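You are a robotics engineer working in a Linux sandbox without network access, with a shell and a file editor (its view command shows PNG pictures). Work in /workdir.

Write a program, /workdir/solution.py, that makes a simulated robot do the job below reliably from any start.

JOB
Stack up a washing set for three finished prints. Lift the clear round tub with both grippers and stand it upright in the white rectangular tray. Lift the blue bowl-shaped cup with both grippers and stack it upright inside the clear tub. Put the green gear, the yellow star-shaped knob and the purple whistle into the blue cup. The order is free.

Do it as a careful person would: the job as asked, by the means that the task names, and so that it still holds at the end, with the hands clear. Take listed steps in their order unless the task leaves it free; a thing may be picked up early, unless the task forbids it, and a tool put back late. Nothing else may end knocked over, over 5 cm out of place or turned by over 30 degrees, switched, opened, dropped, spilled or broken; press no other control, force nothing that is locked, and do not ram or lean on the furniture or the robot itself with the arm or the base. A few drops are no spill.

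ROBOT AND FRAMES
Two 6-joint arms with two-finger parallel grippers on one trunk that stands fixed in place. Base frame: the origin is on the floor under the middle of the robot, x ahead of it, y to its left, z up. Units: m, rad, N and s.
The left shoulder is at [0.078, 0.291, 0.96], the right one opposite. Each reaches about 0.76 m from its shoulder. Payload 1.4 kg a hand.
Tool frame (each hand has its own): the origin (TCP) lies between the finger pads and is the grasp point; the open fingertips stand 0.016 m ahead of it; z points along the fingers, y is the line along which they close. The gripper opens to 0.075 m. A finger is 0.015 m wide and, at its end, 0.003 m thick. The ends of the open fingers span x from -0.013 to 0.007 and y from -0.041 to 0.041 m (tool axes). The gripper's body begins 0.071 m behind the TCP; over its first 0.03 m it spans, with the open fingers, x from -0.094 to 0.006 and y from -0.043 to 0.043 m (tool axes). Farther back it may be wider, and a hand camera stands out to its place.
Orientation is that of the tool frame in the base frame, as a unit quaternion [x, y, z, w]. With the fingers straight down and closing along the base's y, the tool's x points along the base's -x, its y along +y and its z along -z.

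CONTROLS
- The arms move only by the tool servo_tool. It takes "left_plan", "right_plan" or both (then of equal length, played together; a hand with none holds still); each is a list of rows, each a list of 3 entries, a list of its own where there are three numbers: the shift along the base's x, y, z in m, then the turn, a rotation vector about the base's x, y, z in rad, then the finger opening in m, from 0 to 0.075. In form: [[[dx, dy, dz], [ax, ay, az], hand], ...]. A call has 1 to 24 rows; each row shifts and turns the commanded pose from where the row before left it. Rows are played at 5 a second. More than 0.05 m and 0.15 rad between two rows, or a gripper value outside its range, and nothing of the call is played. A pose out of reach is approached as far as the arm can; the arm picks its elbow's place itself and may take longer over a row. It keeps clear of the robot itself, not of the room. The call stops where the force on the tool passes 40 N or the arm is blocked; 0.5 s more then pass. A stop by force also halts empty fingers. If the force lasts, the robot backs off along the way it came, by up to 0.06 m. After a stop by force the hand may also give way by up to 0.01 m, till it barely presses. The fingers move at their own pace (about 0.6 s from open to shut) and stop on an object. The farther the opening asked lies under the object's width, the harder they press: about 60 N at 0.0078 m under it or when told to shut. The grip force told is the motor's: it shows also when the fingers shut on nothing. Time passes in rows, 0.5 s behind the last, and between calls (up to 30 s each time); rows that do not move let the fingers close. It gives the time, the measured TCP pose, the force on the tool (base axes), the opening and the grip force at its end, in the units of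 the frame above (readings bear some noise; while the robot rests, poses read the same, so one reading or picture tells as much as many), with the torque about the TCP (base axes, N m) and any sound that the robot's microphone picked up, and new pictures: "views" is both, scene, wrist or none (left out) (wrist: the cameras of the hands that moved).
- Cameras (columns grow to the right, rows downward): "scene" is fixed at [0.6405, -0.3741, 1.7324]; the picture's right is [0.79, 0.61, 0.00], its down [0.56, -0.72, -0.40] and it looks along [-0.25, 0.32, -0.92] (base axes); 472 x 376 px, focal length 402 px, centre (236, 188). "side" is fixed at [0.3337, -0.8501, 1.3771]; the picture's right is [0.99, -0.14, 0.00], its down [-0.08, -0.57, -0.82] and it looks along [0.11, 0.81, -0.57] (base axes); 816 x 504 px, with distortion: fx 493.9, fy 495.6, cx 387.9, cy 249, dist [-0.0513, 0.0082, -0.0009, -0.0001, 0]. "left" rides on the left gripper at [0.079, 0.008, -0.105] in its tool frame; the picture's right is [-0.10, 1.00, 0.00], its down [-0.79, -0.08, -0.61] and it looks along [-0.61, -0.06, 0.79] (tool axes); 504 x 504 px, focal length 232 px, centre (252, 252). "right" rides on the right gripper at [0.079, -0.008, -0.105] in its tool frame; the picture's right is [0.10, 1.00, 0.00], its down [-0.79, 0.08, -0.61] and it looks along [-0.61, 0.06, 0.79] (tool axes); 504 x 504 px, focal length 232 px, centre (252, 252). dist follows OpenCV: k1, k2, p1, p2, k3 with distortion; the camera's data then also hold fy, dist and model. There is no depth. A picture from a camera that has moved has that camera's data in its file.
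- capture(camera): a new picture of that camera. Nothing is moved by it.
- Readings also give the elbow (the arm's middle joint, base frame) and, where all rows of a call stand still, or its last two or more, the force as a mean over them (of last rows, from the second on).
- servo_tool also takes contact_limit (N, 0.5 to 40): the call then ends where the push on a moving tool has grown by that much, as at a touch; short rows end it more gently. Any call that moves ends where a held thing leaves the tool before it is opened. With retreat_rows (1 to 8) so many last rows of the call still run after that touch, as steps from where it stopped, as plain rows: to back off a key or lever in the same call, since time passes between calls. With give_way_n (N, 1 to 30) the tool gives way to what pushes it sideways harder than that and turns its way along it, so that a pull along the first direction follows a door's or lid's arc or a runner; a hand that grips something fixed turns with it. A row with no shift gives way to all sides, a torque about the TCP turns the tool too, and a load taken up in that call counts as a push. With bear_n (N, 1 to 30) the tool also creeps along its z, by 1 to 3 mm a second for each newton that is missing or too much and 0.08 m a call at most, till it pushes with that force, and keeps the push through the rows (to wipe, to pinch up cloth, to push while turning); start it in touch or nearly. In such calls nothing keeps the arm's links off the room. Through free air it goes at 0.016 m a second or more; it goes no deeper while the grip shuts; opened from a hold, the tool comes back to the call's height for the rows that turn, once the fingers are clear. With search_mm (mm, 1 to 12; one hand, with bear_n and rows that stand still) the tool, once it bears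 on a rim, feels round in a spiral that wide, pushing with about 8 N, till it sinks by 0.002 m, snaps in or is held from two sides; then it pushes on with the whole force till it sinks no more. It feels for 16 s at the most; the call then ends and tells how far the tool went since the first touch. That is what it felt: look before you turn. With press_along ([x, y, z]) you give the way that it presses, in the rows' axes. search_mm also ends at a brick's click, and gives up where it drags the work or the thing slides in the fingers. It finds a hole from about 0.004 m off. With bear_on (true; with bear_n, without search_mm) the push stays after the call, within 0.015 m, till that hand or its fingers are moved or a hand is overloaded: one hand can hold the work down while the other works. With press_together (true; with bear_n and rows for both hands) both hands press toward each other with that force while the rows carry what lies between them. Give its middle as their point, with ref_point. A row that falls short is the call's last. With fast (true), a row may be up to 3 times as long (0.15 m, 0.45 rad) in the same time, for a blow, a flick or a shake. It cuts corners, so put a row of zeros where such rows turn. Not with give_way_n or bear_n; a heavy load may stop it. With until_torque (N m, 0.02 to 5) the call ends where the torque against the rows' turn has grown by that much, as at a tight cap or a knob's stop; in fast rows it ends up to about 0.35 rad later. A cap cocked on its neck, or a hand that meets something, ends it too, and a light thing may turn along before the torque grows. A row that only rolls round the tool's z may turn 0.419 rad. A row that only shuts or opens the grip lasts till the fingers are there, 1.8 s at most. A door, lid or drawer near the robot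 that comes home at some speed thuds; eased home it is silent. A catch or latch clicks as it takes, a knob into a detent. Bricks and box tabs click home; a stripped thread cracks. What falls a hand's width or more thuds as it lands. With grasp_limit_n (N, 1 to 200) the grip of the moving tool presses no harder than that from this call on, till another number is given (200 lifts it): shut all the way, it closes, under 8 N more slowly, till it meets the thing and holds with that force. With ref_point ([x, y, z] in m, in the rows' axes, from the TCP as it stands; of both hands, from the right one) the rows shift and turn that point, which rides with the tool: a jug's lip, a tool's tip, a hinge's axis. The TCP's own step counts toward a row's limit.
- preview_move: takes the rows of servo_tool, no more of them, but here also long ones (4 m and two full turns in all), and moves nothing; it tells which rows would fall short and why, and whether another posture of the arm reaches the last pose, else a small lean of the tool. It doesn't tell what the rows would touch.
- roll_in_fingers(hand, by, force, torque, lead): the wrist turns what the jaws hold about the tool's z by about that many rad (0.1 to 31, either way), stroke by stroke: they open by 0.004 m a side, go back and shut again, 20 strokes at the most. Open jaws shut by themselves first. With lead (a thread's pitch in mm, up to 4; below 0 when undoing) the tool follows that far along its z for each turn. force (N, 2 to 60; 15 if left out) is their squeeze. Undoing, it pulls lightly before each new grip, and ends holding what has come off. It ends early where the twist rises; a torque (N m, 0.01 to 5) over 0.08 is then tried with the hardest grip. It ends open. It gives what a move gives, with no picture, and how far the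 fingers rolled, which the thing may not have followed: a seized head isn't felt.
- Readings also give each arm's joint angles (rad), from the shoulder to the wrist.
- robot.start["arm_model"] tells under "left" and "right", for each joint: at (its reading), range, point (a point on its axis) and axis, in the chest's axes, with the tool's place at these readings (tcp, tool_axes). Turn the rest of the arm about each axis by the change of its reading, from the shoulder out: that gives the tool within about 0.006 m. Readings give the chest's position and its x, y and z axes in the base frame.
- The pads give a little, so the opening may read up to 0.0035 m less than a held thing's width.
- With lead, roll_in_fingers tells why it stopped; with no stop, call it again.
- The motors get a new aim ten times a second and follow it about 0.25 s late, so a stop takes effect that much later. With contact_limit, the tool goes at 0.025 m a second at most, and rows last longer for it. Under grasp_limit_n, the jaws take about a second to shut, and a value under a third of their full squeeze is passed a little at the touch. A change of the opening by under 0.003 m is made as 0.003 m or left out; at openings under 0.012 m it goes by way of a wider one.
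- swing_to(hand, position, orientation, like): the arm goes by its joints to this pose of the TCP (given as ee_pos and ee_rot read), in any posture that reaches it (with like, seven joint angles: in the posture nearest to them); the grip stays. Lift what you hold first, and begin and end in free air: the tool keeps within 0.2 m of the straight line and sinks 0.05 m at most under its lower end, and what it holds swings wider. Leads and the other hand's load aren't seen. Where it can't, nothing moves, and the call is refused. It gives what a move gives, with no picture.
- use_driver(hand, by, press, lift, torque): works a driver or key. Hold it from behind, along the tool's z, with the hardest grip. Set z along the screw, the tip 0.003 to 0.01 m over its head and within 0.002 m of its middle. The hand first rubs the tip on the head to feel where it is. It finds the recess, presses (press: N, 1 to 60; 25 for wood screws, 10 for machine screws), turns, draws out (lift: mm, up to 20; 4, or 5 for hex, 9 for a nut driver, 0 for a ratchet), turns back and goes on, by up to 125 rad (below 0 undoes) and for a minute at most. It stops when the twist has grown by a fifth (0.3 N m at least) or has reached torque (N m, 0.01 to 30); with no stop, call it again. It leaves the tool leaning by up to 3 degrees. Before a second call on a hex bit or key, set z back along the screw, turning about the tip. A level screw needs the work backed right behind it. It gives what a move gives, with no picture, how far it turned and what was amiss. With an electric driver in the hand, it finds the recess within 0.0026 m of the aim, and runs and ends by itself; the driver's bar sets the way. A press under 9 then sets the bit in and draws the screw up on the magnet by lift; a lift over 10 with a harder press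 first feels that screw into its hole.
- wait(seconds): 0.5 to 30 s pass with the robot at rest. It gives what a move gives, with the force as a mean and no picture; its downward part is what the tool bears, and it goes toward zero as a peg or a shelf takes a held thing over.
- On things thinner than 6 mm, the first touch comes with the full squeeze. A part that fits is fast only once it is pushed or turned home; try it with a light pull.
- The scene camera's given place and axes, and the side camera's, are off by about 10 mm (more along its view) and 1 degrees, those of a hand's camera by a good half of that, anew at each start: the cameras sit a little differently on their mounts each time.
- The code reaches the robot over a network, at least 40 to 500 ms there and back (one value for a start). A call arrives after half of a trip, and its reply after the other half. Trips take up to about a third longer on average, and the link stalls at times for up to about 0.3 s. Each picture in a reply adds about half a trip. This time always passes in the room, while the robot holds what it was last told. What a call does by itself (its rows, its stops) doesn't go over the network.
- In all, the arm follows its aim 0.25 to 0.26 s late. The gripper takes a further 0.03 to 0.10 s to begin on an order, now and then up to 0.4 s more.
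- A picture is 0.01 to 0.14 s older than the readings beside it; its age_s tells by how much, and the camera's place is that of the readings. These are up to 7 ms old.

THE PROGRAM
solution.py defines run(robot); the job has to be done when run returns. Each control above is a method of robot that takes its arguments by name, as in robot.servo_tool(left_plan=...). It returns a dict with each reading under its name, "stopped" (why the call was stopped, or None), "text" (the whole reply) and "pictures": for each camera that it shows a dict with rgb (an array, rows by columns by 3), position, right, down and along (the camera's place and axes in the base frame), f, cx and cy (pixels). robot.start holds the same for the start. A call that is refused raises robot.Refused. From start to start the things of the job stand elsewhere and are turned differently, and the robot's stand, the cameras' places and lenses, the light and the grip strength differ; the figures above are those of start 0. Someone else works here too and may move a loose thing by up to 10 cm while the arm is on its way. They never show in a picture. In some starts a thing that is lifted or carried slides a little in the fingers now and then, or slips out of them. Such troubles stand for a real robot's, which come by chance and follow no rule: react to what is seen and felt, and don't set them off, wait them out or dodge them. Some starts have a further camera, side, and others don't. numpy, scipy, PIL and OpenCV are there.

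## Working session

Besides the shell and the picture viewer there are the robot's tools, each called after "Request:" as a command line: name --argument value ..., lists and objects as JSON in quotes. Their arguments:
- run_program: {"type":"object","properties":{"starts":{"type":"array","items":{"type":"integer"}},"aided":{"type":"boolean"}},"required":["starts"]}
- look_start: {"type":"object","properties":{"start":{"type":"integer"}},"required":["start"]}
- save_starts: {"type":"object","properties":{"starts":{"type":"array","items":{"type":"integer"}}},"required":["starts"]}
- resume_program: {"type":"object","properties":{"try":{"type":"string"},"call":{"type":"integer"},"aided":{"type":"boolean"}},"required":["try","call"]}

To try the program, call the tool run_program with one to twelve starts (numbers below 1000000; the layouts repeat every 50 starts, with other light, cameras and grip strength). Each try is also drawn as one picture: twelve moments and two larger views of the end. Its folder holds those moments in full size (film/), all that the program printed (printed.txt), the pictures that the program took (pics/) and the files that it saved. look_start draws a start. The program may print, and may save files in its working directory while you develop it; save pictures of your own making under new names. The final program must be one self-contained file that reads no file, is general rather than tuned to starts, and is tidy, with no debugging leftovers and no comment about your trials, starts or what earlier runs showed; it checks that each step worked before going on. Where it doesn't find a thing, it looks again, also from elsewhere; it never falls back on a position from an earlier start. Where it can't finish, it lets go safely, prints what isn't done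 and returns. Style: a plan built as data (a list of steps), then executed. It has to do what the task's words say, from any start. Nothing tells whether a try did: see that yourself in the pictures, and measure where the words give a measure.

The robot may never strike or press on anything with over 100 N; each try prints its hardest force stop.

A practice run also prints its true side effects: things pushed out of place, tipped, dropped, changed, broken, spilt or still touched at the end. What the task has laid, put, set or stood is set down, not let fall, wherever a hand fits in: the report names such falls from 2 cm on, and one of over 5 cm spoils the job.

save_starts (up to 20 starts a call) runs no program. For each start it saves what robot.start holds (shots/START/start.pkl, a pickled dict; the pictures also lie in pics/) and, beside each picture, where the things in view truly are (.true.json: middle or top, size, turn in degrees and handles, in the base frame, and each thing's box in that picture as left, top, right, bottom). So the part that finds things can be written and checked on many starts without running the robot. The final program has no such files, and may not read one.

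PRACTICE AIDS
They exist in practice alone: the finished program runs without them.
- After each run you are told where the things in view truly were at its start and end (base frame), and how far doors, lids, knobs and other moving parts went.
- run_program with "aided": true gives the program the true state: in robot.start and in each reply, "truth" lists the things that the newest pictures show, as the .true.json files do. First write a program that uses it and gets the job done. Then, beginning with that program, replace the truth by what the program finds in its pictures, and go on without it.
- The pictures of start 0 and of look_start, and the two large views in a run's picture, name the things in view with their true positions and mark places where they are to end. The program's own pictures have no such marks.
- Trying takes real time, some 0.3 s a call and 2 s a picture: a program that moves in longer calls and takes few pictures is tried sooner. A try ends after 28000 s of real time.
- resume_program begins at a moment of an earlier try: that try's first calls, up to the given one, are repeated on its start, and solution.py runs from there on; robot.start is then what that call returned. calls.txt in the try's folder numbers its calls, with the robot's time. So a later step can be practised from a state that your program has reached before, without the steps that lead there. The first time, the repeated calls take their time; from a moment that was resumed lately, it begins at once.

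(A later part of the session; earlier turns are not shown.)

Request:
run_program --starts '[53,54,55,56,57,58,59,60,61,62,63,64]' --aided true

```text
start 53: the program ran to its end; ended at 299 s after 169 calls; force stops 0; side effects: none; picture: runs/017_start53/film.png
truly, at the start (base frame, m): wash tub middle [0.607, -0.041, 0.795], turned -45.0 degrees; done output tray top [0.358, -0.088, 0.753], turned 160.0 degrees; weighing cup middle [0.652, 0.135, 0.78], turned 52.0 degrees; wash tub top [0.607, -0.041, 0.752], turned -45.0 degrees; printed gear middle [0.505, 0.125, 0.759], turned 176.0 degrees; printed knob middle [0.542, 0.033, 0.763], turned -40.0 degrees; printed whistle middle [0.585, 0.258, 0.758], turned -109.0 degrees; hot air gun trigger middle [0.347, -0.463, 0.875], slid to -0.0 (shut 0.0, open 0.006); hot air gun middle [0.345, -0.465, 0.85], turned 125.0 degrees; stringy tower middle [0.198, -0.551, 0.778], turned -45.0 degrees; stringy rocket middle [0.279, -0.626, 0.787], turned -45.0 degrees; spool scale tare button middle [0.353, -0.671, 0.769], slid to -0.0 (shut 0.0, open 0.002); hotend nozzle middle [0.533, -0.377, 0.772], turned -42.0 degrees; output tray middle [0.358, -0.088, 0.77], turned 160.0 degrees; nozzle cleaner plunger middle [0.633, -0.491, 0.986], slid to -0.0 (shut 0.0, open 0.044); hotend nozzle middle [0.546, -0.348, 0.772], turned -60.0 degrees
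truly, at the end (base frame, m): wash tub middle [0.358, -0.087, 0.799], turned -42.0 degrees; done output tray top [0.358, -0.088, 0.753], turned 160.0 degrees; weighing cup middle [0.364, -0.087, 0.788], turned 50.0 degrees; wash tub top [0.358, -0.087, 0.756], turned -42.0 degrees; printed gear middle [0.365, -0.087, 0.771], turned 174.0 degrees; printed knob middle [0.361, -0.086, 0.809], turned -40.0 degrees; printed whistle middle [0.361, -0.094, 0.788], turned -56.0 degrees; hot air gun trigger middle [0.347, -0.463, 0.875], slid to -0.0 (shut 0.0, open 0.006); hot air gun middle [0.345, -0.465, 0.85], turned 125.0 degrees; stringy tower middle [0.198, -0.551, 0.778], turned -45.0 degrees; output tray middle [0.358, -0.088, 0.77], turned 160.0 degrees; stringy rocket middle [0.279, -0.626, 0.787], turned -45.0 degrees; hotend nozzle middle [0.533, -0.377, 0.772], turned -42.0 degrees; hotend nozzle middle [0.546, -0.348, 0.772], turned -60.0 degrees; nozzle tray middle [0.55, -0.352, 0.759], turned -133.0 degrees; hotend nozzle middle [0.568, -0.328, 0.772], turned 170.0 degrees
truly, parts that move: hot air gun trigger slides from 0 (shut) to 6 (open) mm: -0 at the start, -0 to -0 on the way, -0 at the end; spool scale tare button slides from 0 (shut) to 2 (open) mm: -0 at the start, -0 to -0 on the way, -0 at the end; nozzle cleaner plunger slides from 0 (shut) to 44 (open) mm: -0 at the start, -0 to -0 on the way, -0 at the end; arbor press lever turns from 0 (shut) to 112 (open) degrees: 0 at the start, 0 to 0 on the way, 0 at the end; white roller wheel crush rib slides from 0 (shut) to 6 (open) mm: 0 at the start, 0 to 0 on the way, 0 at the end; red roller wheel crush rib slides from 0 (shut) to 6 (open) mm: 0 at the start, 0 to 0 on the way, 0 at the end
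stand the tub in the tray: the tray does not show where it was
The washing set is stacked.
cpu 19

start 54: the program ran to its end; ended at 361 s after 165 calls; force stops 0; side effects: none; picture: runs/017_start54/film.png
truly, at the start (base frame, m): wash tub middle [0.6, -0.076, 0.795], turned 0.0 degrees; done output tray top [0.511, -0.43, 0.753], turned -167.0 degrees; weighing cup middle [0.616, 0.064, 0.78], turned 19.0 degrees; wash tub top [0.6, -0.076, 0.752], turned 0.0 degrees; printed gear middle [0.488, 0.007, 0.759], turned 96.0 degrees; printed knob middle [0.5, -0.068, 0.763], turned -96.0 degrees; printed whistle middle [0.454, 0.171, 0.758], turned -162.0 degrees; output tray middle [0.511, -0.43, 0.77], turned -167.0 degrees
truly, at the end (base frame, m): wash tub middle [0.48, -0.434, 0.799], turned -2.0 degrees; done output tray top [0.512, -0.427, 0.753], turned -167.0 degrees; weighing cup middle [0.483, -0.429, 0.788], turned 43.0 degrees; wash tub top [0.48, -0.434, 0.756], turned -2.0 degrees; printed gear middle [0.481, -0.43, 0.771], turned 119.0 degrees; printed knob middle [0.493, -0.433, 0.809], turned -73.0 degrees; printed whistle middle [0.49, -0.43, 0.788], turned -162.0 degrees; output tray middle [0.512, -0.427, 0.77], turned -167.0 degrees
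truly, parts that move: red roller wheel crush rib slides from 0 (shut) to 6 (open) mm: 0 at the start, 0 to 0 on the way, 0 at the end; insert press power switch turns from -7 (shut) to 7 (open) degrees: -7 at the start, -7 to -7 on the way, -7 at the end; white roller wheel crush rib slides from 0 (shut) to 6 (open) mm: 0 at the start, 0 to 0 on the way, 0 at the end; yellow housing pilot wall slides from 0 (shut) to 6 (open) mm: 0 at the start, 0 to 0 on the way, 0 at the end; hot air gun trigger slides from 0 (shut) to 6 (open) mm: -0 at the start, -0 to -0 on the way, -0 at the end
The washing set is stacked.
cpu 17

start 55: the program ran to its end; ended at 312 s after 167 calls; force stops 0; side effects: none; picture: runs/017_start55/film.png
truly, at the start (base frame, m): wash tub middle [0.687, -0.021, 0.795], turned 99.0 degrees; done output tray top [0.608, -0.357, 0.753], turned 36.0 degrees; weighing cup middle [0.651, 0.153, 0.78], turned 90.0 degrees; wash tub top [0.687, -0.021, 0.752], turned 99.0 degrees; printed gear middle [0.485, -0.038, 0.759], turned 55.0 degrees; printed knob middle [0.485, -0.132, 0.763], turned 27.0 degrees; printed whistle middle [0.546, 0.097, 0.758], turned -130.0 degrees; output tray middle [0.608, -0.357, 0.77], turned 36.0 degrees
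truly, at the end (base frame, m): wash tub middle [0.575, -0.371, 0.799], turned 102.0 degrees; done output tray top [0.605, -0.347, 0.753], turned 37.0 degrees; weighing cup middle [0.581, -0.371, 0.788], turned 119.0 degrees; wash tub top [0.575, -0.371, 0.756], turned 102.0 degrees; printed gear middle [0.58, -0.372, 0.771], turned 83.0 degrees; printed knob middle [0.577, -0.371, 0.809], turned 78.0 degrees; printed whistle middle [0.57, -0.368, 0.788], turned -107.0 degrees; output tray middle [0.605, -0.347, 0.77], turned 37.0 degrees
truly, parts that move: red roller wheel crush rib slides from 0 (shut) to 6 (open) mm: 0 at the start, 0 to 0 on the way, 0 at the end; white roller wheel crush rib slides from 0 (shut) to 6 (open) mm: 0 at the start, 0 to 0 on the way, 0 at the end; insert press power switch turns from -7 (shut) to 7 (open) degrees: -7 at the start, -7 to -7 on the way, -7 at the end; teal housing pilot wall slides from 0 (shut) to 6 (open) mm: 0 at the start, 0 to 0 on the way, 0 at the end; hot air gun trigger slides from 0 (shut) to 6 (open) mm: -0 at the start, -0 to -0 on the way, -0 at the end; nozzle cleaner power switch turns from -7 (shut) to 7 (open) degrees: -7 at the start, -7 to -7 on the way, -7 at the end
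The washing set is stacked.
cpu 16

start 56: the program ran to its end; ended at 288 s after 152 calls; force stops 0; side effects: none; picture: runs/017_start56/film.png
truly, at the start (base frame, m): wash tub middle [0.702, 0.058, 0.795], turned -3.0 degrees; done output tray top [0.59, -0.117, 0.753], turned 179.0 degrees; weighing cup middle [0.654, 0.337, 0.78], turned 0.0 degrees; wash tub top [0.702, 0.058, 0.752], turned -3.0 degrees; printed gear middle [0.458, 0.109, 0.759], turned 28.0 degrees; printed knob middle [0.569, 0.012, 0.763], turned -148.0 degrees; printed whistle middle [0.471, 0.185, 0.758], turned 82.0 degrees
truly, at the end (base frame, m): wash tub middle [0.552, -0.118, 0.799], turned -1.0 degrees; done output tray top [0.59, -0.117, 0.753], turned 179.0 degrees; weighing cup middle [0.55, -0.117, 0.788], turned 15.0 degrees; wash tub top [0.552, -0.118, 0.756], turned -1.0 degrees; printed gear middle [0.552, -0.117, 0.771], turned 40.0 degrees; printed knob middle [0.549, -0.119, 0.809], turned -101.0 degrees; printed whistle middle [0.554, -0.115, 0.788], turned 178.0 degrees
truly, parts that move: hot air gun trigger slides from 0 (shut) to 6 (open) mm: -0 at the start, -0 to -0 on the way, -0 at the end; teal housing pilot wall slides from 0 (shut) to 6 (open) mm: 0 at the start, 0 to 0 on the way, 0 at the end; red roller wheel crush rib slides from 0 (shut) to 6 (open) mm: 0 at the start, 0 to 0 on the way, 0 at the end; insert press power switch turns from -7 (shut) to 7 (open) degrees: -7 at the start, -7 to -7 on the way, -7 at the end; filament dryer material dial turns from 0 (shut) to 120 (open) degrees: 0 at the start, 0 to 0 on the way, 0 at the end; white roller wheel crush rib slides from 0 (shut) to 6 (open) mm: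 0 at the start, 0 to 0 on the way, 0 at the end
The washing set is stacked.
cpu 18

start 57: the program ran to its end; ended at 335 s after 184 calls; force stops 0; side effects: none; picture: runs/017_start57/film.png
truly, at the start (base frame, m): wash tub middle [0.662, -0.12, 0.795], turned 176.0 degrees; done output tray top [0.563, -0.325, 0.753], turned 4.0 degrees; weighing cup middle [0.649, 0.233, 0.78], turned 98.0 degrees; wash tub top [0.662, -0.12, 0.752], turned 176.0 degrees; printed gear middle [0.5, -0.046, 0.759], turned -154.0 degrees; printed knob middle [0.557, -0.174, 0.763], turned -72.0 degrees; printed whistle middle [0.47, 0.146, 0.758], turned -45.0 degrees; output tray middle [0.563, -0.325, 0.77], turned 4.0 degrees
truly, at the end (base frame, m): wash tub middle [0.532, -0.329, 0.799], turned 179.0 degrees; done output tray top [0.564, -0.319, 0.753], turned 5.0 degrees; weighing cup middle [0.537, -0.324, 0.788], turned 95.0 degrees; wash tub top [0.532, -0.329, 0.756], turned 179.0 degrees; printed gear middle [0.542, -0.321, 0.771], turned -158.0 degrees; printed knob middle [0.519, -0.325, 0.788], turned -73.0 degrees; printed whistle middle [0.55, -0.324, 0.781], turned -64.0 degrees; output tray middle [0.564, -0.319, 0.77], turned 5.0 degrees
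truly, parts that move: yellow housing pilot wall slides from 0 (shut) to 6 (open) mm: 0 at the start, 0 to 0 on the way, 0 at the end; red roller wheel crush rib slides from 0 (shut) to 6 (open) mm: 0 at the start, 0 to 0 on the way, 0 at the end; white roller wheel crush rib slides from 0 (shut) to 6 (open) mm: 0 at the start, 0 to 0 on the way, 0 at the end; insert press power switch turns from -7 (shut) to 7 (open) degrees: -7 at the start, -7 to -7 on the way, -7 at the end
The washing set is stacked.
cpu 18

start 58: the program ran to its end; ended at 272 s after 149 calls; force stops 0; side effects: none; picture: runs/017_start58/film.png
truly, at the start (base frame, m): wash tub middle [0.703, -0.005, 0.795], turned -178.0 degrees; done output tray top [0.601, -0.185, 0.753], turned 7.0 degrees; weighing cup middle [0.709, 0.12, 0.78], turned -106.0 degrees; wash tub top [0.703, -0.005, 0.752], turned -178.0 degrees; printed gear middle [0.577, 0.115, 0.759], turned 66.0 degrees; printed knob middle [0.542, 0.039, 0.763], turned -63.0 degrees; printed whistle middle [0.497, 0.234, 0.758], turned -143.0 degrees
truly, at the end (base frame, m): wash tub middle [0.565, -0.19, 0.799], turned -171.0 degrees; done output tray top [0.601, -0.185, 0.753], turned 7.0 degrees; weighing cup middle [0.565, -0.188, 0.788], turned -74.0 degrees; wash tub top [0.565, -0.19, 0.756], turned -171.0 degrees; printed gear middle [0.568, -0.186, 0.771], turned 99.0 degrees; printed knob middle [0.565, -0.185, 0.809], turned -27.0 degrees; printed whistle middle [0.564, -0.186, 0.788], turned -102.0 degrees; output tray middle [0.601, -0.185, 0.77], turned 7.0 degrees
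truly, parts that move: hot air gun trigger slides from 0 (shut) to 6 (open) mm: -0 at the start, -0 to -0 on the way, -0 at the end; red roller wheel crush rib slides from 0 (shut) to 6 (open) mm: 0 at the start, 0 to 0 on the way, 0 at the end; white roller wheel crush rib slides from 0 (shut) to 6 (open) mm: 0 at the start, 0 to 0 on the way, 0 at the end
The washing set is stacked.
cpu 15

start 59: the program ran to its end; ended at 355 s after 173 calls; force stops 0; side effects: none; picture: runs/017_start59/film.png
truly, at the start (base frame, m): wash tub middle [0.65, -0.072, 0.795], turned 0.0 degrees; done output tray top [0.619, -0.422, 0.753], turned -87.0 degrees; weighing cup middle [0.642, 0.134, 0.78], turned 62.0 degrees; wash tub top [0.65, -0.072, 0.752], turned 0.0 degrees; printed gear middle [0.497, 0.015, 0.759], turned -139.0 degrees; printed knob middle [0.477, -0.16, 0.763], turned 18.0 degrees; printed whistle middle [0.484, 0.192, 0.758], turned -174.0 degrees
truly, at the end (base frame, m): wash tub middle [0.615, -0.389, 0.799], turned -5.0 degrees; done output tray top [0.626, -0.419, 0.753], turned -85.0 degrees; weighing cup middle [0.622, -0.383, 0.788], turned 75.0 degrees; wash tub top [0.615, -0.389, 0.756], turned -5.0 degrees; printed gear middle [0.622, -0.383, 0.771], turned -125.0 degrees; printed knob middle [0.635, -0.372, 0.79], turned 23.0 degrees; printed whistle middle [0.62, -0.396, 0.787], turned -178.0 degrees; output tray middle [0.626, -0.419, 0.77], turned -85.0 degrees
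truly, parts that move: yellow housing pilot wall slides from 0 (shut) to 6 (open) mm: 0 at the start, 0 to 0 on the way, 0 at the end; red roller wheel crush rib slides from 0 (shut) to 6 (open) mm: 0 at the start, 0 to 0 on the way, 0 at the end; teal housing pilot wall slides from 0 (shut) to 6 (open) mm: 0 at the start, 0 to 0 on the way, 0 at the end; white roller wheel crush rib slides from 0 (shut) to 6 (open) mm: 0 at the start, 0 to 0 on the way, 0 at the end; hot air gun trigger slides from 0 (shut) to 6 (open) mm: -0 at the start, -0 to -0 on the way, -0 at the end
The washing set is stacked.
cpu 17

start 60: the program ran to its end; ended at 330 s after 175 calls; force stops 0; side effects: none; picture: runs/017_start60/film.png
truly, at the start (base frame, m): wash tub middle [0.684, -0.064, 0.795], turned -159.0 degrees; done output tray top [0.582, -0.3, 0.753], turned -47.0 degrees; weighing cup middle [0.716, 0.074, 0.78], turned 171.0 degrees; wash tub top [0.684, -0.064, 0.752], turned -159.0 degrees; printed gear middle [0.476, -0.026, 0.759], turned -176.0 degrees; printed knob middle [0.469, -0.117, 0.763], turned 134.0 degrees; printed whistle middle [0.563, 0.109, 0.758], turned 96.0 degrees; output tray middle [0.582, -0.3, 0.77], turned -47.0 degrees
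truly, at the end (base frame, m): wash tub middle [0.559, -0.276, 0.799], turned -157.0 degrees; done output tray top [0.578, -0.297, 0.753], turned -47.0 degrees; weighing cup middle [0.563, -0.274, 0.788], turned 176.0 degrees; wash tub top [0.559, -0.276, 0.756], turned -157.0 degrees; printed gear middle [0.563, -0.273, 0.771], turned -170.0 degrees; printed knob middle [0.563, -0.273, 0.809], turned 146.0 degrees; printed whistle middle [0.568, -0.275, 0.788], turned 150.0 degrees; output tray middle [0.578, -0.297, 0.77], turned -47.0 degrees
truly, parts that move: red roller wheel crush rib slides from 0 (shut) to 6 (open) mm: 0 at the start, 0 to 0 on the way, 0 at the end; insert press power switch turns from -7 (shut) to 7 (open) degrees: -7 at the start, -7 to -7 on the way, -7 at the end; white roller wheel crush rib slides from 0 (shut) to 6 (open) mm: 0 at the start, 0 to 0 on the way, 0 at the end; filament dryer material dial turns from 0 (shut) to 120 (open) degrees: 0 at the start, 0 to 0 on the way, 0 at the end; teal housing pilot wall slides from 0 (shut) to 6 (open) mm: 0 at the start, 0 to 0 on the way, 0 at the end; yellow housing pilot wall slides from 0 (shut) to 6 (open) mm: 0 at the start, 0 to 0 on the way, 0 at the end; hot air gun trigger slides from 0 (shut) to 6 (open) mm: -0 at the start, -0 to -0 on the way, -0 at the end
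The washing set is stacked.
cpu 18

start 61: the program ran to its end; ended at 304 s after 169 calls; force stops 0; side effects: none; picture: runs/017_start61/film.png
truly, at the start (base frame, m): wash tub middle [0.64, 0.0, 0.795], turned 0.0 degrees; done output tray top [0.514, -0.267, 0.753], turned 75.0 degrees; weighing cup middle [0.66, 0.14, 0.78], turned -66.0 degrees; wash tub top [0.64, 0.0, 0.752], turned 0.0 degrees; printed gear middle [0.489, 0.061, 0.759], turned 160.0 degrees; printed knob middle [0.5, -0.043, 0.763], turned 135.0 degrees; printed whistle middle [0.527, 0.153, 0.758], turned 98.0 degrees; output tray middle [0.514, -0.267, 0.77], turned 75.0 degrees
truly, at the end (base frame, m): wash tub middle [0.521, -0.237, 0.799], turned -5.0 degrees; done output tray top [0.514, -0.267, 0.753], turned 75.0 degrees; weighing cup middle [0.524, -0.236, 0.788], turned -65.0 degrees; wash tub top [0.521, -0.237, 0.756], turned -5.0 degrees; printed gear middle [0.527, -0.237, 0.771], turned 166.0 degrees; printed knob middle [0.525, -0.237, 0.809], turned 149.0 degrees; printed whistle middle [0.528, -0.241, 0.788], turned 139.0 degrees; output tray middle [0.514, -0.267, 0.77], turned 75.0 degrees
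truly, parts that move: hot air gun trigger slides from 0 (shut) to 6 (open) mm: -0 at the start, -0 to -0 on the way, -0 at the end; yellow housing pilot wall slides from 0 (shut) to 6 (open) mm: 0 at the start, 0 to 0 on the way, 0 at the end; red roller wheel crush rib slides from 0 (shut) to 6 (open) mm: 0 at the start, 0 to 0 on the way, 0 at the end; white roller wheel crush rib slides from 0 (shut) to 6 (open) mm: 0 at the start, 0 to 0 on the way, 0 at the end; teal housing pilot wall slides from 0 (shut) to 6 (open) mm: 0 at the start, 0 to 0 on the way, 0 at the end
put the knob into the cup: the knob is not held
The washing set is stacked.
cpu 15

start 62: the program ran to its end; ended at 353 s after 179 calls; force stops 0; side effects: none; picture: runs/017_start62/film.png
truly, at the start (base frame, m): wash tub middle [0.604, -0.121, 0.795], turned 106.0 degrees; done output tray top [0.528, -0.392, 0.753], turned 127.0 degrees; weighing cup middle [0.593, 0.121, 0.78], turned -30.0 degrees; wash tub top [0.604, -0.121, 0.752], turned 106.0 degrees; printed gear middle [0.427, 0.101, 0.759], turned -50.0 degrees; printed knob middle [0.424, -0.169, 0.763], turned -50.0 degrees; printed whistle middle [0.569, 0.011, 0.758], turned -36.0 degrees; output tray middle [0.528, -0.392, 0.77], turned 127.0 degrees
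truly, at the end (base frame, m): wash tub middle [0.508, -0.36, 0.799], turned 115.0 degrees; done output tray top [0.532, -0.386, 0.753], turned 128.0 degrees; weighing cup middle [0.512, -0.363, 0.788], turned -16.0 degrees; wash tub top [0.508, -0.36, 0.756], turned 115.0 degrees; printed gear middle [0.517, -0.365, 0.771], turned -36.0 degrees; printed knob middle [0.514, -0.366, 0.809], turned -38.0 degrees; printed whistle middle [0.51, -0.366, 0.788], turned -15.0 degrees; output tray middle [0.532, -0.386, 0.77], turned 128.0 degrees
truly, parts that move: hot air gun trigger slides from 0 (shut) to 6 (open) mm: -0 at the start, -0 to -0 on the way, -0 at the end; yellow housing pilot wall slides from 0 (shut) to 6 (open) mm: 0 at the start, 0 to 0 on the way, 0 at the end; red roller wheel crush rib slides from 0 (shut) to 6 (open) mm: 0 at the start, 0 to 0 on the way, 0 at the end; white roller wheel crush rib slides from 0 (shut) to 6 (open) mm: 0 at the start, 0 to 0 on the way, 0 at the end
The washing set is stacked.
cpu 19

start 63: the program ran to its end; ended at 351 s after 167 calls; force stops 0; side effects: none; picture: runs/017_start63/film.png
truly, at the start (base frame, m): wash tub middle [0.543, -0.112, 0.795], turned -170.0 degrees; done output tray top [0.507, -0.357, 0.753], turned -24.0 degrees; weighing cup middle [0.56, 0.241, 0.78], turned -79.0 degrees; wash tub top [0.543, -0.112, 0.752], turned -170.0 degrees; printed gear middle [0.482, 0.018, 0.759], turned -167.0 degrees; printed knob middle [0.421, -0.148, 0.763], turned -140.0 degrees; printed whistle middle [0.564, 0.062, 0.758], turned -6.0 degrees; output tray middle [0.507, -0.357, 0.77], turned -24.0 degrees
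truly, at the end (base frame, m): wash tub middle [0.471, -0.34, 0.799], turned -169.0 degrees; done output tray top [0.506, -0.352, 0.753], turned -24.0 degrees; weighing cup middle [0.477, -0.339, 0.788], turned -60.0 degrees; wash tub top [0.471, -0.34, 0.756], turned -169.0 degrees; printed gear middle [0.476, -0.341, 0.771], turned -150.0 degrees; printed knob middle [0.466, -0.35, 0.792], turned -126.0 degrees; printed whistle middle [0.481, -0.328, 0.778], turned -1.0 degrees; output tray middle [0.506, -0.352, 0.77], turned -24.0 degrees
truly, parts that move: red roller wheel crush rib slides from 0 (shut) to 6 (open) mm: 0 at the start, 0 to 0 on the way, 0 at the end; white roller wheel crush rib slides from 0 (shut) to 6 (open) mm: 0 at the start, 0 to 0 on the way, 0 at the end; filament dryer material dial turns from 0 (shut) to 120 (open) degrees: 0 at the start, 0 to 0 on the way, 0 at the end; insert press power switch turns from -7 (shut) to 7 (open) degrees: -7 at the start, -7 to -7 on the way, -7 at the end; hot air gun trigger slides from 0 (shut) to 6 (open) mm: -0 at the start, -0 to -0 on the way, -0 at the end
put the whistle into the cup: the whistle does not show where it was
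put the knob into the cup: no way within the arms' reach is free
The washing set is stacked.
cpu 23

start 64: the program ran to its end; ended at 269 s after 141 calls; force stops 0; side effects: none; picture: runs/017_start64/film.png
truly, at the start (base frame, m): wash tub middle [0.623, -0.07, 0.795], turned -90.0 degrees; done output tray top [0.556, -0.249, 0.753], turned -179.0 degrees; weighing cup middle [0.551, 0.208, 0.78], turned 124.0 degrees; wash tub top [0.623, -0.07, 0.752], turned -90.0 degrees; printed gear middle [0.528, 0.103, 0.759], turned -138.0 degrees; printed knob middle [0.48, 0.032, 0.763], turned -169.0 degrees; printed whistle middle [0.627, 0.098, 0.758], turned -13.0 degrees; output tray middle [0.556, -0.249, 0.77], turned -179.0 degrees
truly, at the end (base frame, m): wash tub middle [0.52, -0.252, 0.799], turned -91.0 degrees; done output tray top [0.556, -0.249, 0.753], turned -179.0 degrees; weighing cup middle [0.522, -0.251, 0.788], turned 133.0 degrees; wash tub top [0.52, -0.252, 0.756], turned -91.0 degrees; printed gear middle [0.523, -0.253, 0.771], turned -127.0 degrees; printed knob middle [0.505, -0.255, 0.802], turned -159.0 degrees; printed whistle middle [0.518, -0.248, 0.787], turned 0.0 degrees; output tray middle [0.556, -0.249, 0.77], turned -179.0 degrees
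truly, parts that move: red roller wheel crush rib slides from 0 (shut) to 6 (open) mm: 0 at the start, 0 to 0 on the way, 0 at the end; white roller wheel crush rib slides from 0 (shut) to 6 (open) mm: 0 at the start, 0 to 0 on the way, 0 at the end; insert press power switch turns from -7 (shut) to 7 (open) degrees: -7 at the start, -7 to -7 on the way, -7 at the end; filament dryer material dial turns from 0 (shut) to 120 (open) degrees: 0 at the start, 0 to 0 on the way, 0 at the end; hot air gun trigger slides from 0 (shut) to 6 (open) mm: -0 at the start, -0 to -0 on the way, -0 at the end
The washing set is stacked.
cpu 14
```

```bash
cd /workdir && ls && cat build.sh && wc -l src/*.py && cat src/p6_job.py
```

```text
build.sh
crop.py
dev
mont.py
pics
runs
shots
solution.py
src
start0
tab.py
tile.py
v
cd /workdir; cat src/p[1-6]_*.py > solution.py; [ "$1" = final ] || cat dev/rec.py >> solution.py; python3 -c "import solution" && wc -l solution.py
  224 src/p1_geometry.py
  368 src/p2_vision.py
  147 src/p3_model.py
  360 src/p4_planning.py
  158 src/p5_motion.py
  322 src/p6_job.py
 1579 total
# ---------------------------------------------------------------- looking and handling

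PARKED = {hand: (np.array([0.25, 0.33 * side, 1.0]), attitude(0.0, 0.0)) for hand, side in SIDE.items()}
CALIBRATION_VIEWS = [(hand, np.array([x, y * side, BENCH]))
                     for hand, side in SIDE.items() for x, y in ((0.5, 0.14), (0.44, -0.05))]
SEARCH_VIEWS = [(hand, np.array([x, y * side, BENCH]))
                for hand, side in SIDE.items() for x, y in ((0.45, 0.38), (0.56, 0.22), (0.5, 0.03))]
SQUEEZE = {"tray": 45, "tub": 30, "cup": 25, **dict.fromkeys(PRINTS, 25)}


class Job:
    """The robot's skills, and what it knows about the state of the work."""

    def __init__(self, robot):
        self.robot = robot
        self.model = Model(robot.start)
        self.arms = Arms(robot, self.model)
        self.ready = False
        self.stowed = set()  # prints that lie in the cup
        self.lost = set(THINGS)
        self.nested = False  # the cup was last seen in the tub
        self.tray_home = None
        self.hidden_at = {}

    @property
    def planner(self):
        return Planner(self.model, {name: self.model.place(name) for name in THINGS if name in self.model.known})

    # -- looking

    def picture(self, source, held=None):
        """A new picture; held are points on what the hands carry."""
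        rgb = self.robot.capture(camera=source)["pictures"][source]["rgb"]
        for hand in SIDE:
            self.model.take_posture(hand, self.arms.read_joints(hand))
        camera, hidden = self.model.camera(source), np.zeros(rgb.shape[:2], np.uint8)
        for hand in SIDE:
            cover_arm(hidden, camera, hand, self.arms.joints(hand), self.arms.gap(hand))
        if held is not None:
            fill_hull(hidden, camera.project(held))
        return Picture(rgb, hidden)

    def take_stock(self, source):
        """Look for what is lost; a print that is not on the bench may show in the cup. Returns the picture."""
        picture = self.picture(source)
        found = self.model.observe(source, picture, set(THINGS) - self.stowed, self.lost)
        self.lost -= found
        if "cup" in found and source == "scene":
            self.stowed -= self.model.observe(source, picture, self.stowed, ())
        for name in self.lost & set(PRINTS):
            if "cup" in found and share_in_cup(picture, self.model.camera(source), self.model.place("cup"), name) > 0.02:
                self.stowed.add(name)
                self.lost.remove(name)
                self.model.forget(name)
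        # Against the white tray the clear tub hardly shows, but the cup that stands in it does.
        if "tub" in self.lost and self.nested and "cup" in found and "tray" not in self.lost:
            cup, tub = self.model.place("cup"), self.model.place("tub")
            if outside("tray", self.model.place("tray"), cup) < -THINGS["cup"].radius:
                self.model.relocate("tub", tub if norm((tub - cup)[:2]) < 0.016 else cup)
                self.lost.remove("tub")
        return picture

    def look_from_above(self, hand, point):
        self.park(OTHER[hand])
        heading = heading_of(point - shoulder(hand))
        position = shoulder(hand) + level(heading) * min(reach(hand, point), 0.5)
        self.arms.travel({hand: (position, attitude(heading, deg(20)))})
        self.take_stock(hand)

    def park(self, *hands):
        away = {hand: PARKED[hand] for hand in hands if norm(self.arms.pose(hand)[0] - PARKED[hand][0]) > 0.04}
        if away:
            self.arms.travel(away)
        for hand in hands:
            self.arms.realign(hand)

    def survey(self, views=()):
        """Find all things from the scene camera, and look for those that it misses with the hands' cameras."""
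        self.park(*SIDE)
        self.lost = set(THINGS) - self.stowed
        picture = self.take_stock("scene")
        for view in views:
            self.look_from_above(*view)
        last_seen = [foot(self.model.place(name)) for name in self.lost if self.model.place(name).any()]
        for view in [(min(SIDE, key=lambda hand: reach(hand, point)), point) for point in last_seen] + SEARCH_VIEWS:
            if self.lost:
                self.look_from_above(*view)
        self.park(*SIDE)
        for name in self.lost:
            self.model.forget(name)
        if not self.lost:
            self.model.bench = map_bench(picture, self.model.camera("scene"), self.planner.places)
        if not self.lost & {"cup", "tub"}:
            self.nested = self.holds("cup", "tub")

    def prepare(self):
        """Measure each hand's camera against its fingers, then the arms against the things on the bench."""
        unmeasured = set(SIDE)
        for tilt, height in ((70, 1.08), (100, 1.16)):
            self.arms.travel({hand: (np.array([0.47, 0.26 * SIDE[hand], height]), attitude(0.0, deg(tilt)))
                              for hand in SIDE})
            for hand in sorted(unmeasured):
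                mount, quality = fit_mount(self.picture(hand), self.model.mounts[hand], self.arms.gap(hand))
                if quality > PLAUSIBLE:
                    self.model.mounts[hand] = mount
                    unmeasured.remove(hand)
            if not unmeasured:
                break
        self.arms.opening = dict.fromkeys(SIDE, PINCH_OPENING)
        self.survey(CALIBRATION_VIEWS)
        self.ready = True

    def confirm(self, name, move):
        """Look at a thing just before it is touched: the move's own thing, or with that in hand, its vessel."""
        held, wanted = None, {name, "cup", *PRINTS} - self.stowed
        if name != move.name:
            station = self.station(move)
            held = placed(THINGS[move.name].corners, station[[0, 1, 3]] + self.model.place(move.name) * [0, 0, 1])
            held, wanted = held + (station[2] - BENCH) * UP, wanted - set(self.planner.load(move.name))
        found = set()
        for source in [*move.grips, "scene"]:
            if source != "scene" or name not in found:
                found |= self.model.observe(source, self.picture(source, held), wanted, {name} - found)
        place = self.model.place(name)
        if name not in found and norm((self.hidden_at.get(name, np.inf) - place)[:2]) > 0.015:
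            self.hidden_at[name] = place
            raise Setback(f"the {name} does not show where it was")

    # -- handling

    def put(self, name, into):
        """Make one move toward having this thing in that vessel."""
        if self.lost & {name, into}:
            raise Setback("not found: " + ", ".join(self.lost & {name, into}))
        self.perform(self.planner.next_move(name, into))

    def return_tray(self):
        if "tray" in self.lost:
            raise Setback("not found: tray")
        spin = wrap(self.tray_home[2] - self.model.place("tray")[2], np.pi)
        self.perform(self.planner.bring("tray", self.tray_home, spin))

    def perform(self, move):
        if move is None:
            raise Setback("no way within the arms' reach is free")
        move = self.approach(move)
        if move.name == "tray" and self.tray_home is None:
            self.tray_home = self.model.place("tray")
        try:
            self.take(move)
            if move.height is None:
                self.shift(move, raised(move.goal, -0.002), pace=0.01)
            else:
                self.carry(move)
        finally:
            self.record(move)
            self.let_go(move)

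    def approach(self, move):
        """Bring the open hands over the thing; returns the move as it fits what they see from there."""
        planned = self.model.place(move.name)
        self.arms.opening.update(dict.fromkeys(move.grips, approach_opening(move.name)))
        self.arms.travel(move.poses(raised(move.start, HOVER)))
        self.confirm(move.name, move)
        change = self.model.place(move.name) - planned
        change[2] = wrap(change[2], THINGS[move.name].period) if THINGS[move.name].period >= np.pi else 0
        if norm(change[:2]) > 0.02 or abs(change[2]) > deg(15):
            raise Setback(f"the {move.name} has moved")
        move = replace(move, start=move.start + np.insert(change, 2, 0))
        self.arms.line(move.poses(raised(move.start, 0.6 * HOVER)), pace=0.01)
        return move

    def take(self, move):
        poses = move.poses(move.start)
        self.arms.line(poses, pace=0.012)
        self.arms.settle(poses)
        if max(norm(self.arms.pose(hand)[0] - position) for hand, (position, _) in poses.items()) > 0.007:
            raise Setback(f"the fingers do not get round the {move.name}")
        self.arms.grip(dict.fromkeys(move.grips, 0.0), grasp_limit_n=SQUEEZE[move.name])
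        self.check_hold(move)

    def holding(self, move):
        """The grips of the move that have something between their fingers."""
        least = 0.4 * HANDLES[move.name].width if move.name in PRINTS else 0.0008
        return {hand: grip for hand, grip in move.grips.items()
                if self.arms.squeezes(hand) and self.arms.gap(hand) > least}

    def check_hold(self, move):
        if len(self.holding(move)) < len(move.grips):
            raise Setback(f"the {move.name} is not held")

    def station(self, move):
        """Where the thing in hand is."""
        if not self.holding(move):
            raise Setback(f"the {move.name} has slipped out")
        return np.mean([move.station(hand, *self.arms.pose(hand)) for hand in self.holding(move)], axis=0)

    def shift(self, move, end, pace):
        """Take the thing in hand straight to a station."""
        def way(grip):
            return lambda t: grip.at(start + t[:, None] * (end - start))

        start = self.station(move)
        self.arms.trace({hand: way(grip) for hand, grip in move.grips.items()}, pace)
        self.check_hold(move)

    def settle(self, move, station, within, rounds):
        """Close in on a station, with both hands alike so that they do not fight; returns what is still missing."""
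        for _ in range(rounds):
            miss = (station - self.station(move))[:3]
            poses = {hand: self.arms.pose(hand) for hand in move.grips}
            self.arms.settle({hand: (position + miss, axes) for hand, (position, axes) in poses.items()}, within, 1)
        return (station - self.station(move))[:3]

    def record(self, move):
        """A vessel, and all in it, now stands where it is held; whatever else was moved has to be found anew."""
        load, start = self.planner.load(move.name), self.model.place(move.name) * [1, 1, 0]
        for name in load:
            if self.holding(move) and move.name in VESSELS:
                self.model.relocate(name, self.model.place(name) + self.station(move)[[0, 1, 3]] - start)
            else:
                self.model.forget(name)

    def carry(self, move):
        try:
            self.shift(move, at_height(move.start, move.height), pace=0.012)
            self.settle(move, at_height(move.start, move.height), within=0.006, rounds=2)
            self.set_down(self.bring_over(move) if move.into else move)
        except Setback:
            self.put_aside(move)
            raise

    def bring_over(self, move):
        """Carry the thing over its vessel; returns the move as it fits what the hands see from there."""
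        for _ in range(3):
            planned = self.model.place(move.into)
            self.shift(move, at_height(move.goal, move.height), pace=0.018)
            self.confirm(move.into, move)
            change = (self.model.place(move.into) - planned)[:2]
            if norm(change) < 0.015:
                return replace(move, goal=move.goal + [*change, 0, 0])
            move = self.planner.onward(move, self.station(move), move.into)
            if move is None:
                break
        raise Setback("its vessel has moved")

    def set_down(self, move):
        over, down = at_height(move.goal, move.height - 0.005), raised(move.goal, -0.002)
        self.shift(move, over, pace=0.012)
        if norm(self.settle(move, over, within=0.0025, rounds=3)[:2]) > 0.01:
            raise Setback(f"the {move.name} does not get over its place")
        self.shift(move, down, pace=0.01)
        if self.settle(move, down, within=0.004, rounds=1)[2] < -0.02:
            raise Setback(f"the {move.name} met something on its way down")

    def put_aside(self, move):
        """Set what is still held down on a free spot of the bench."""
        holding = self.holding(move)
        if holding:
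            for hand in set(move.grips) - set(holding):
                self.arms.rise([hand], by=0.05)
                self.park(hand)
            move = replace(move, grips=holding)
            self.shift(move, at_height(self.station(move), move.height), pace=0.012)
            aside = self.planner.onward(move, self.station(move), None)
            self.set_down(aside or replace(move, goal=move.start))

    def let_go(self, move):
        self.arms.grip({hand: np.clip(self.arms.gap(hand) + 0.006, release_opening(move.name), FULL_GAP)
                        for hand in move.grips})
        self.arms.rise(move.grips, by=0.03)

    # -- what is done

    def holds(self, name, into):
        return name in self.stowed or (not self.lost & {name, into} and name in self.planner.load(into)[1:])

    def tray_is_home(self):
        if self.tray_home is None:
            return True
        change = self.model.place("tray") - self.tray_home
        return "tray" not in self.lost and norm(change[:2]) < 0.02 and abs(wrap(change[2], np.pi)) < deg(12)


# ---------------------------------------------------------------- the plan

@dataclass(frozen=True)
class Step:
    """A part of the job: a test of whether it is done, and a skill that is repeated until it is."""
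    words: str
    done: callable
    skill: callable
    arguments: tuple = ()


PLAN = [
    Step("calibrate and find the things", lambda job: job.ready, Job.prepare),
    Step("put the gear into the cup", Job.holds, Job.put, ("gear", "cup")),
    Step("put the whistle into the cup", Job.holds, Job.put, ("whistle", "cup")),
    Step("put the knob into the cup", Job.holds, Job.put, ("knob", "cup")),
    Step("stack the cup in the tub", Job.holds, Job.put, ("cup", "tub")),
    Step("stand the tub in the tray", Job.holds, Job.put, ("tub", "tray")),
    Step("slide the tray back to its place", Job.tray_is_home, Job.return_tray),
]
MOVES_PER_STEP = 7


def run(robot):
    job = Job(robot)
    moves_left = dict.fromkeys(PLAN, MOVES_PER_STEP)

    def undone():
        return [step for step in PLAN if not step.done(job, *step.arguments)]

    while step := next((step for step in undone() if moves_left[step]), None):
        moves_left[step] -= 1
        for action in (lambda: step.skill(job, *step.arguments), job.survey):
            try:
                action()
            except (Setback, robot.Refused) as reason:
                print(f"{step.words}: {reason}")
    print("Not done: " + "; ".join(step.words for step in undone()) if undone() else "The washing set is stacked.")
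```

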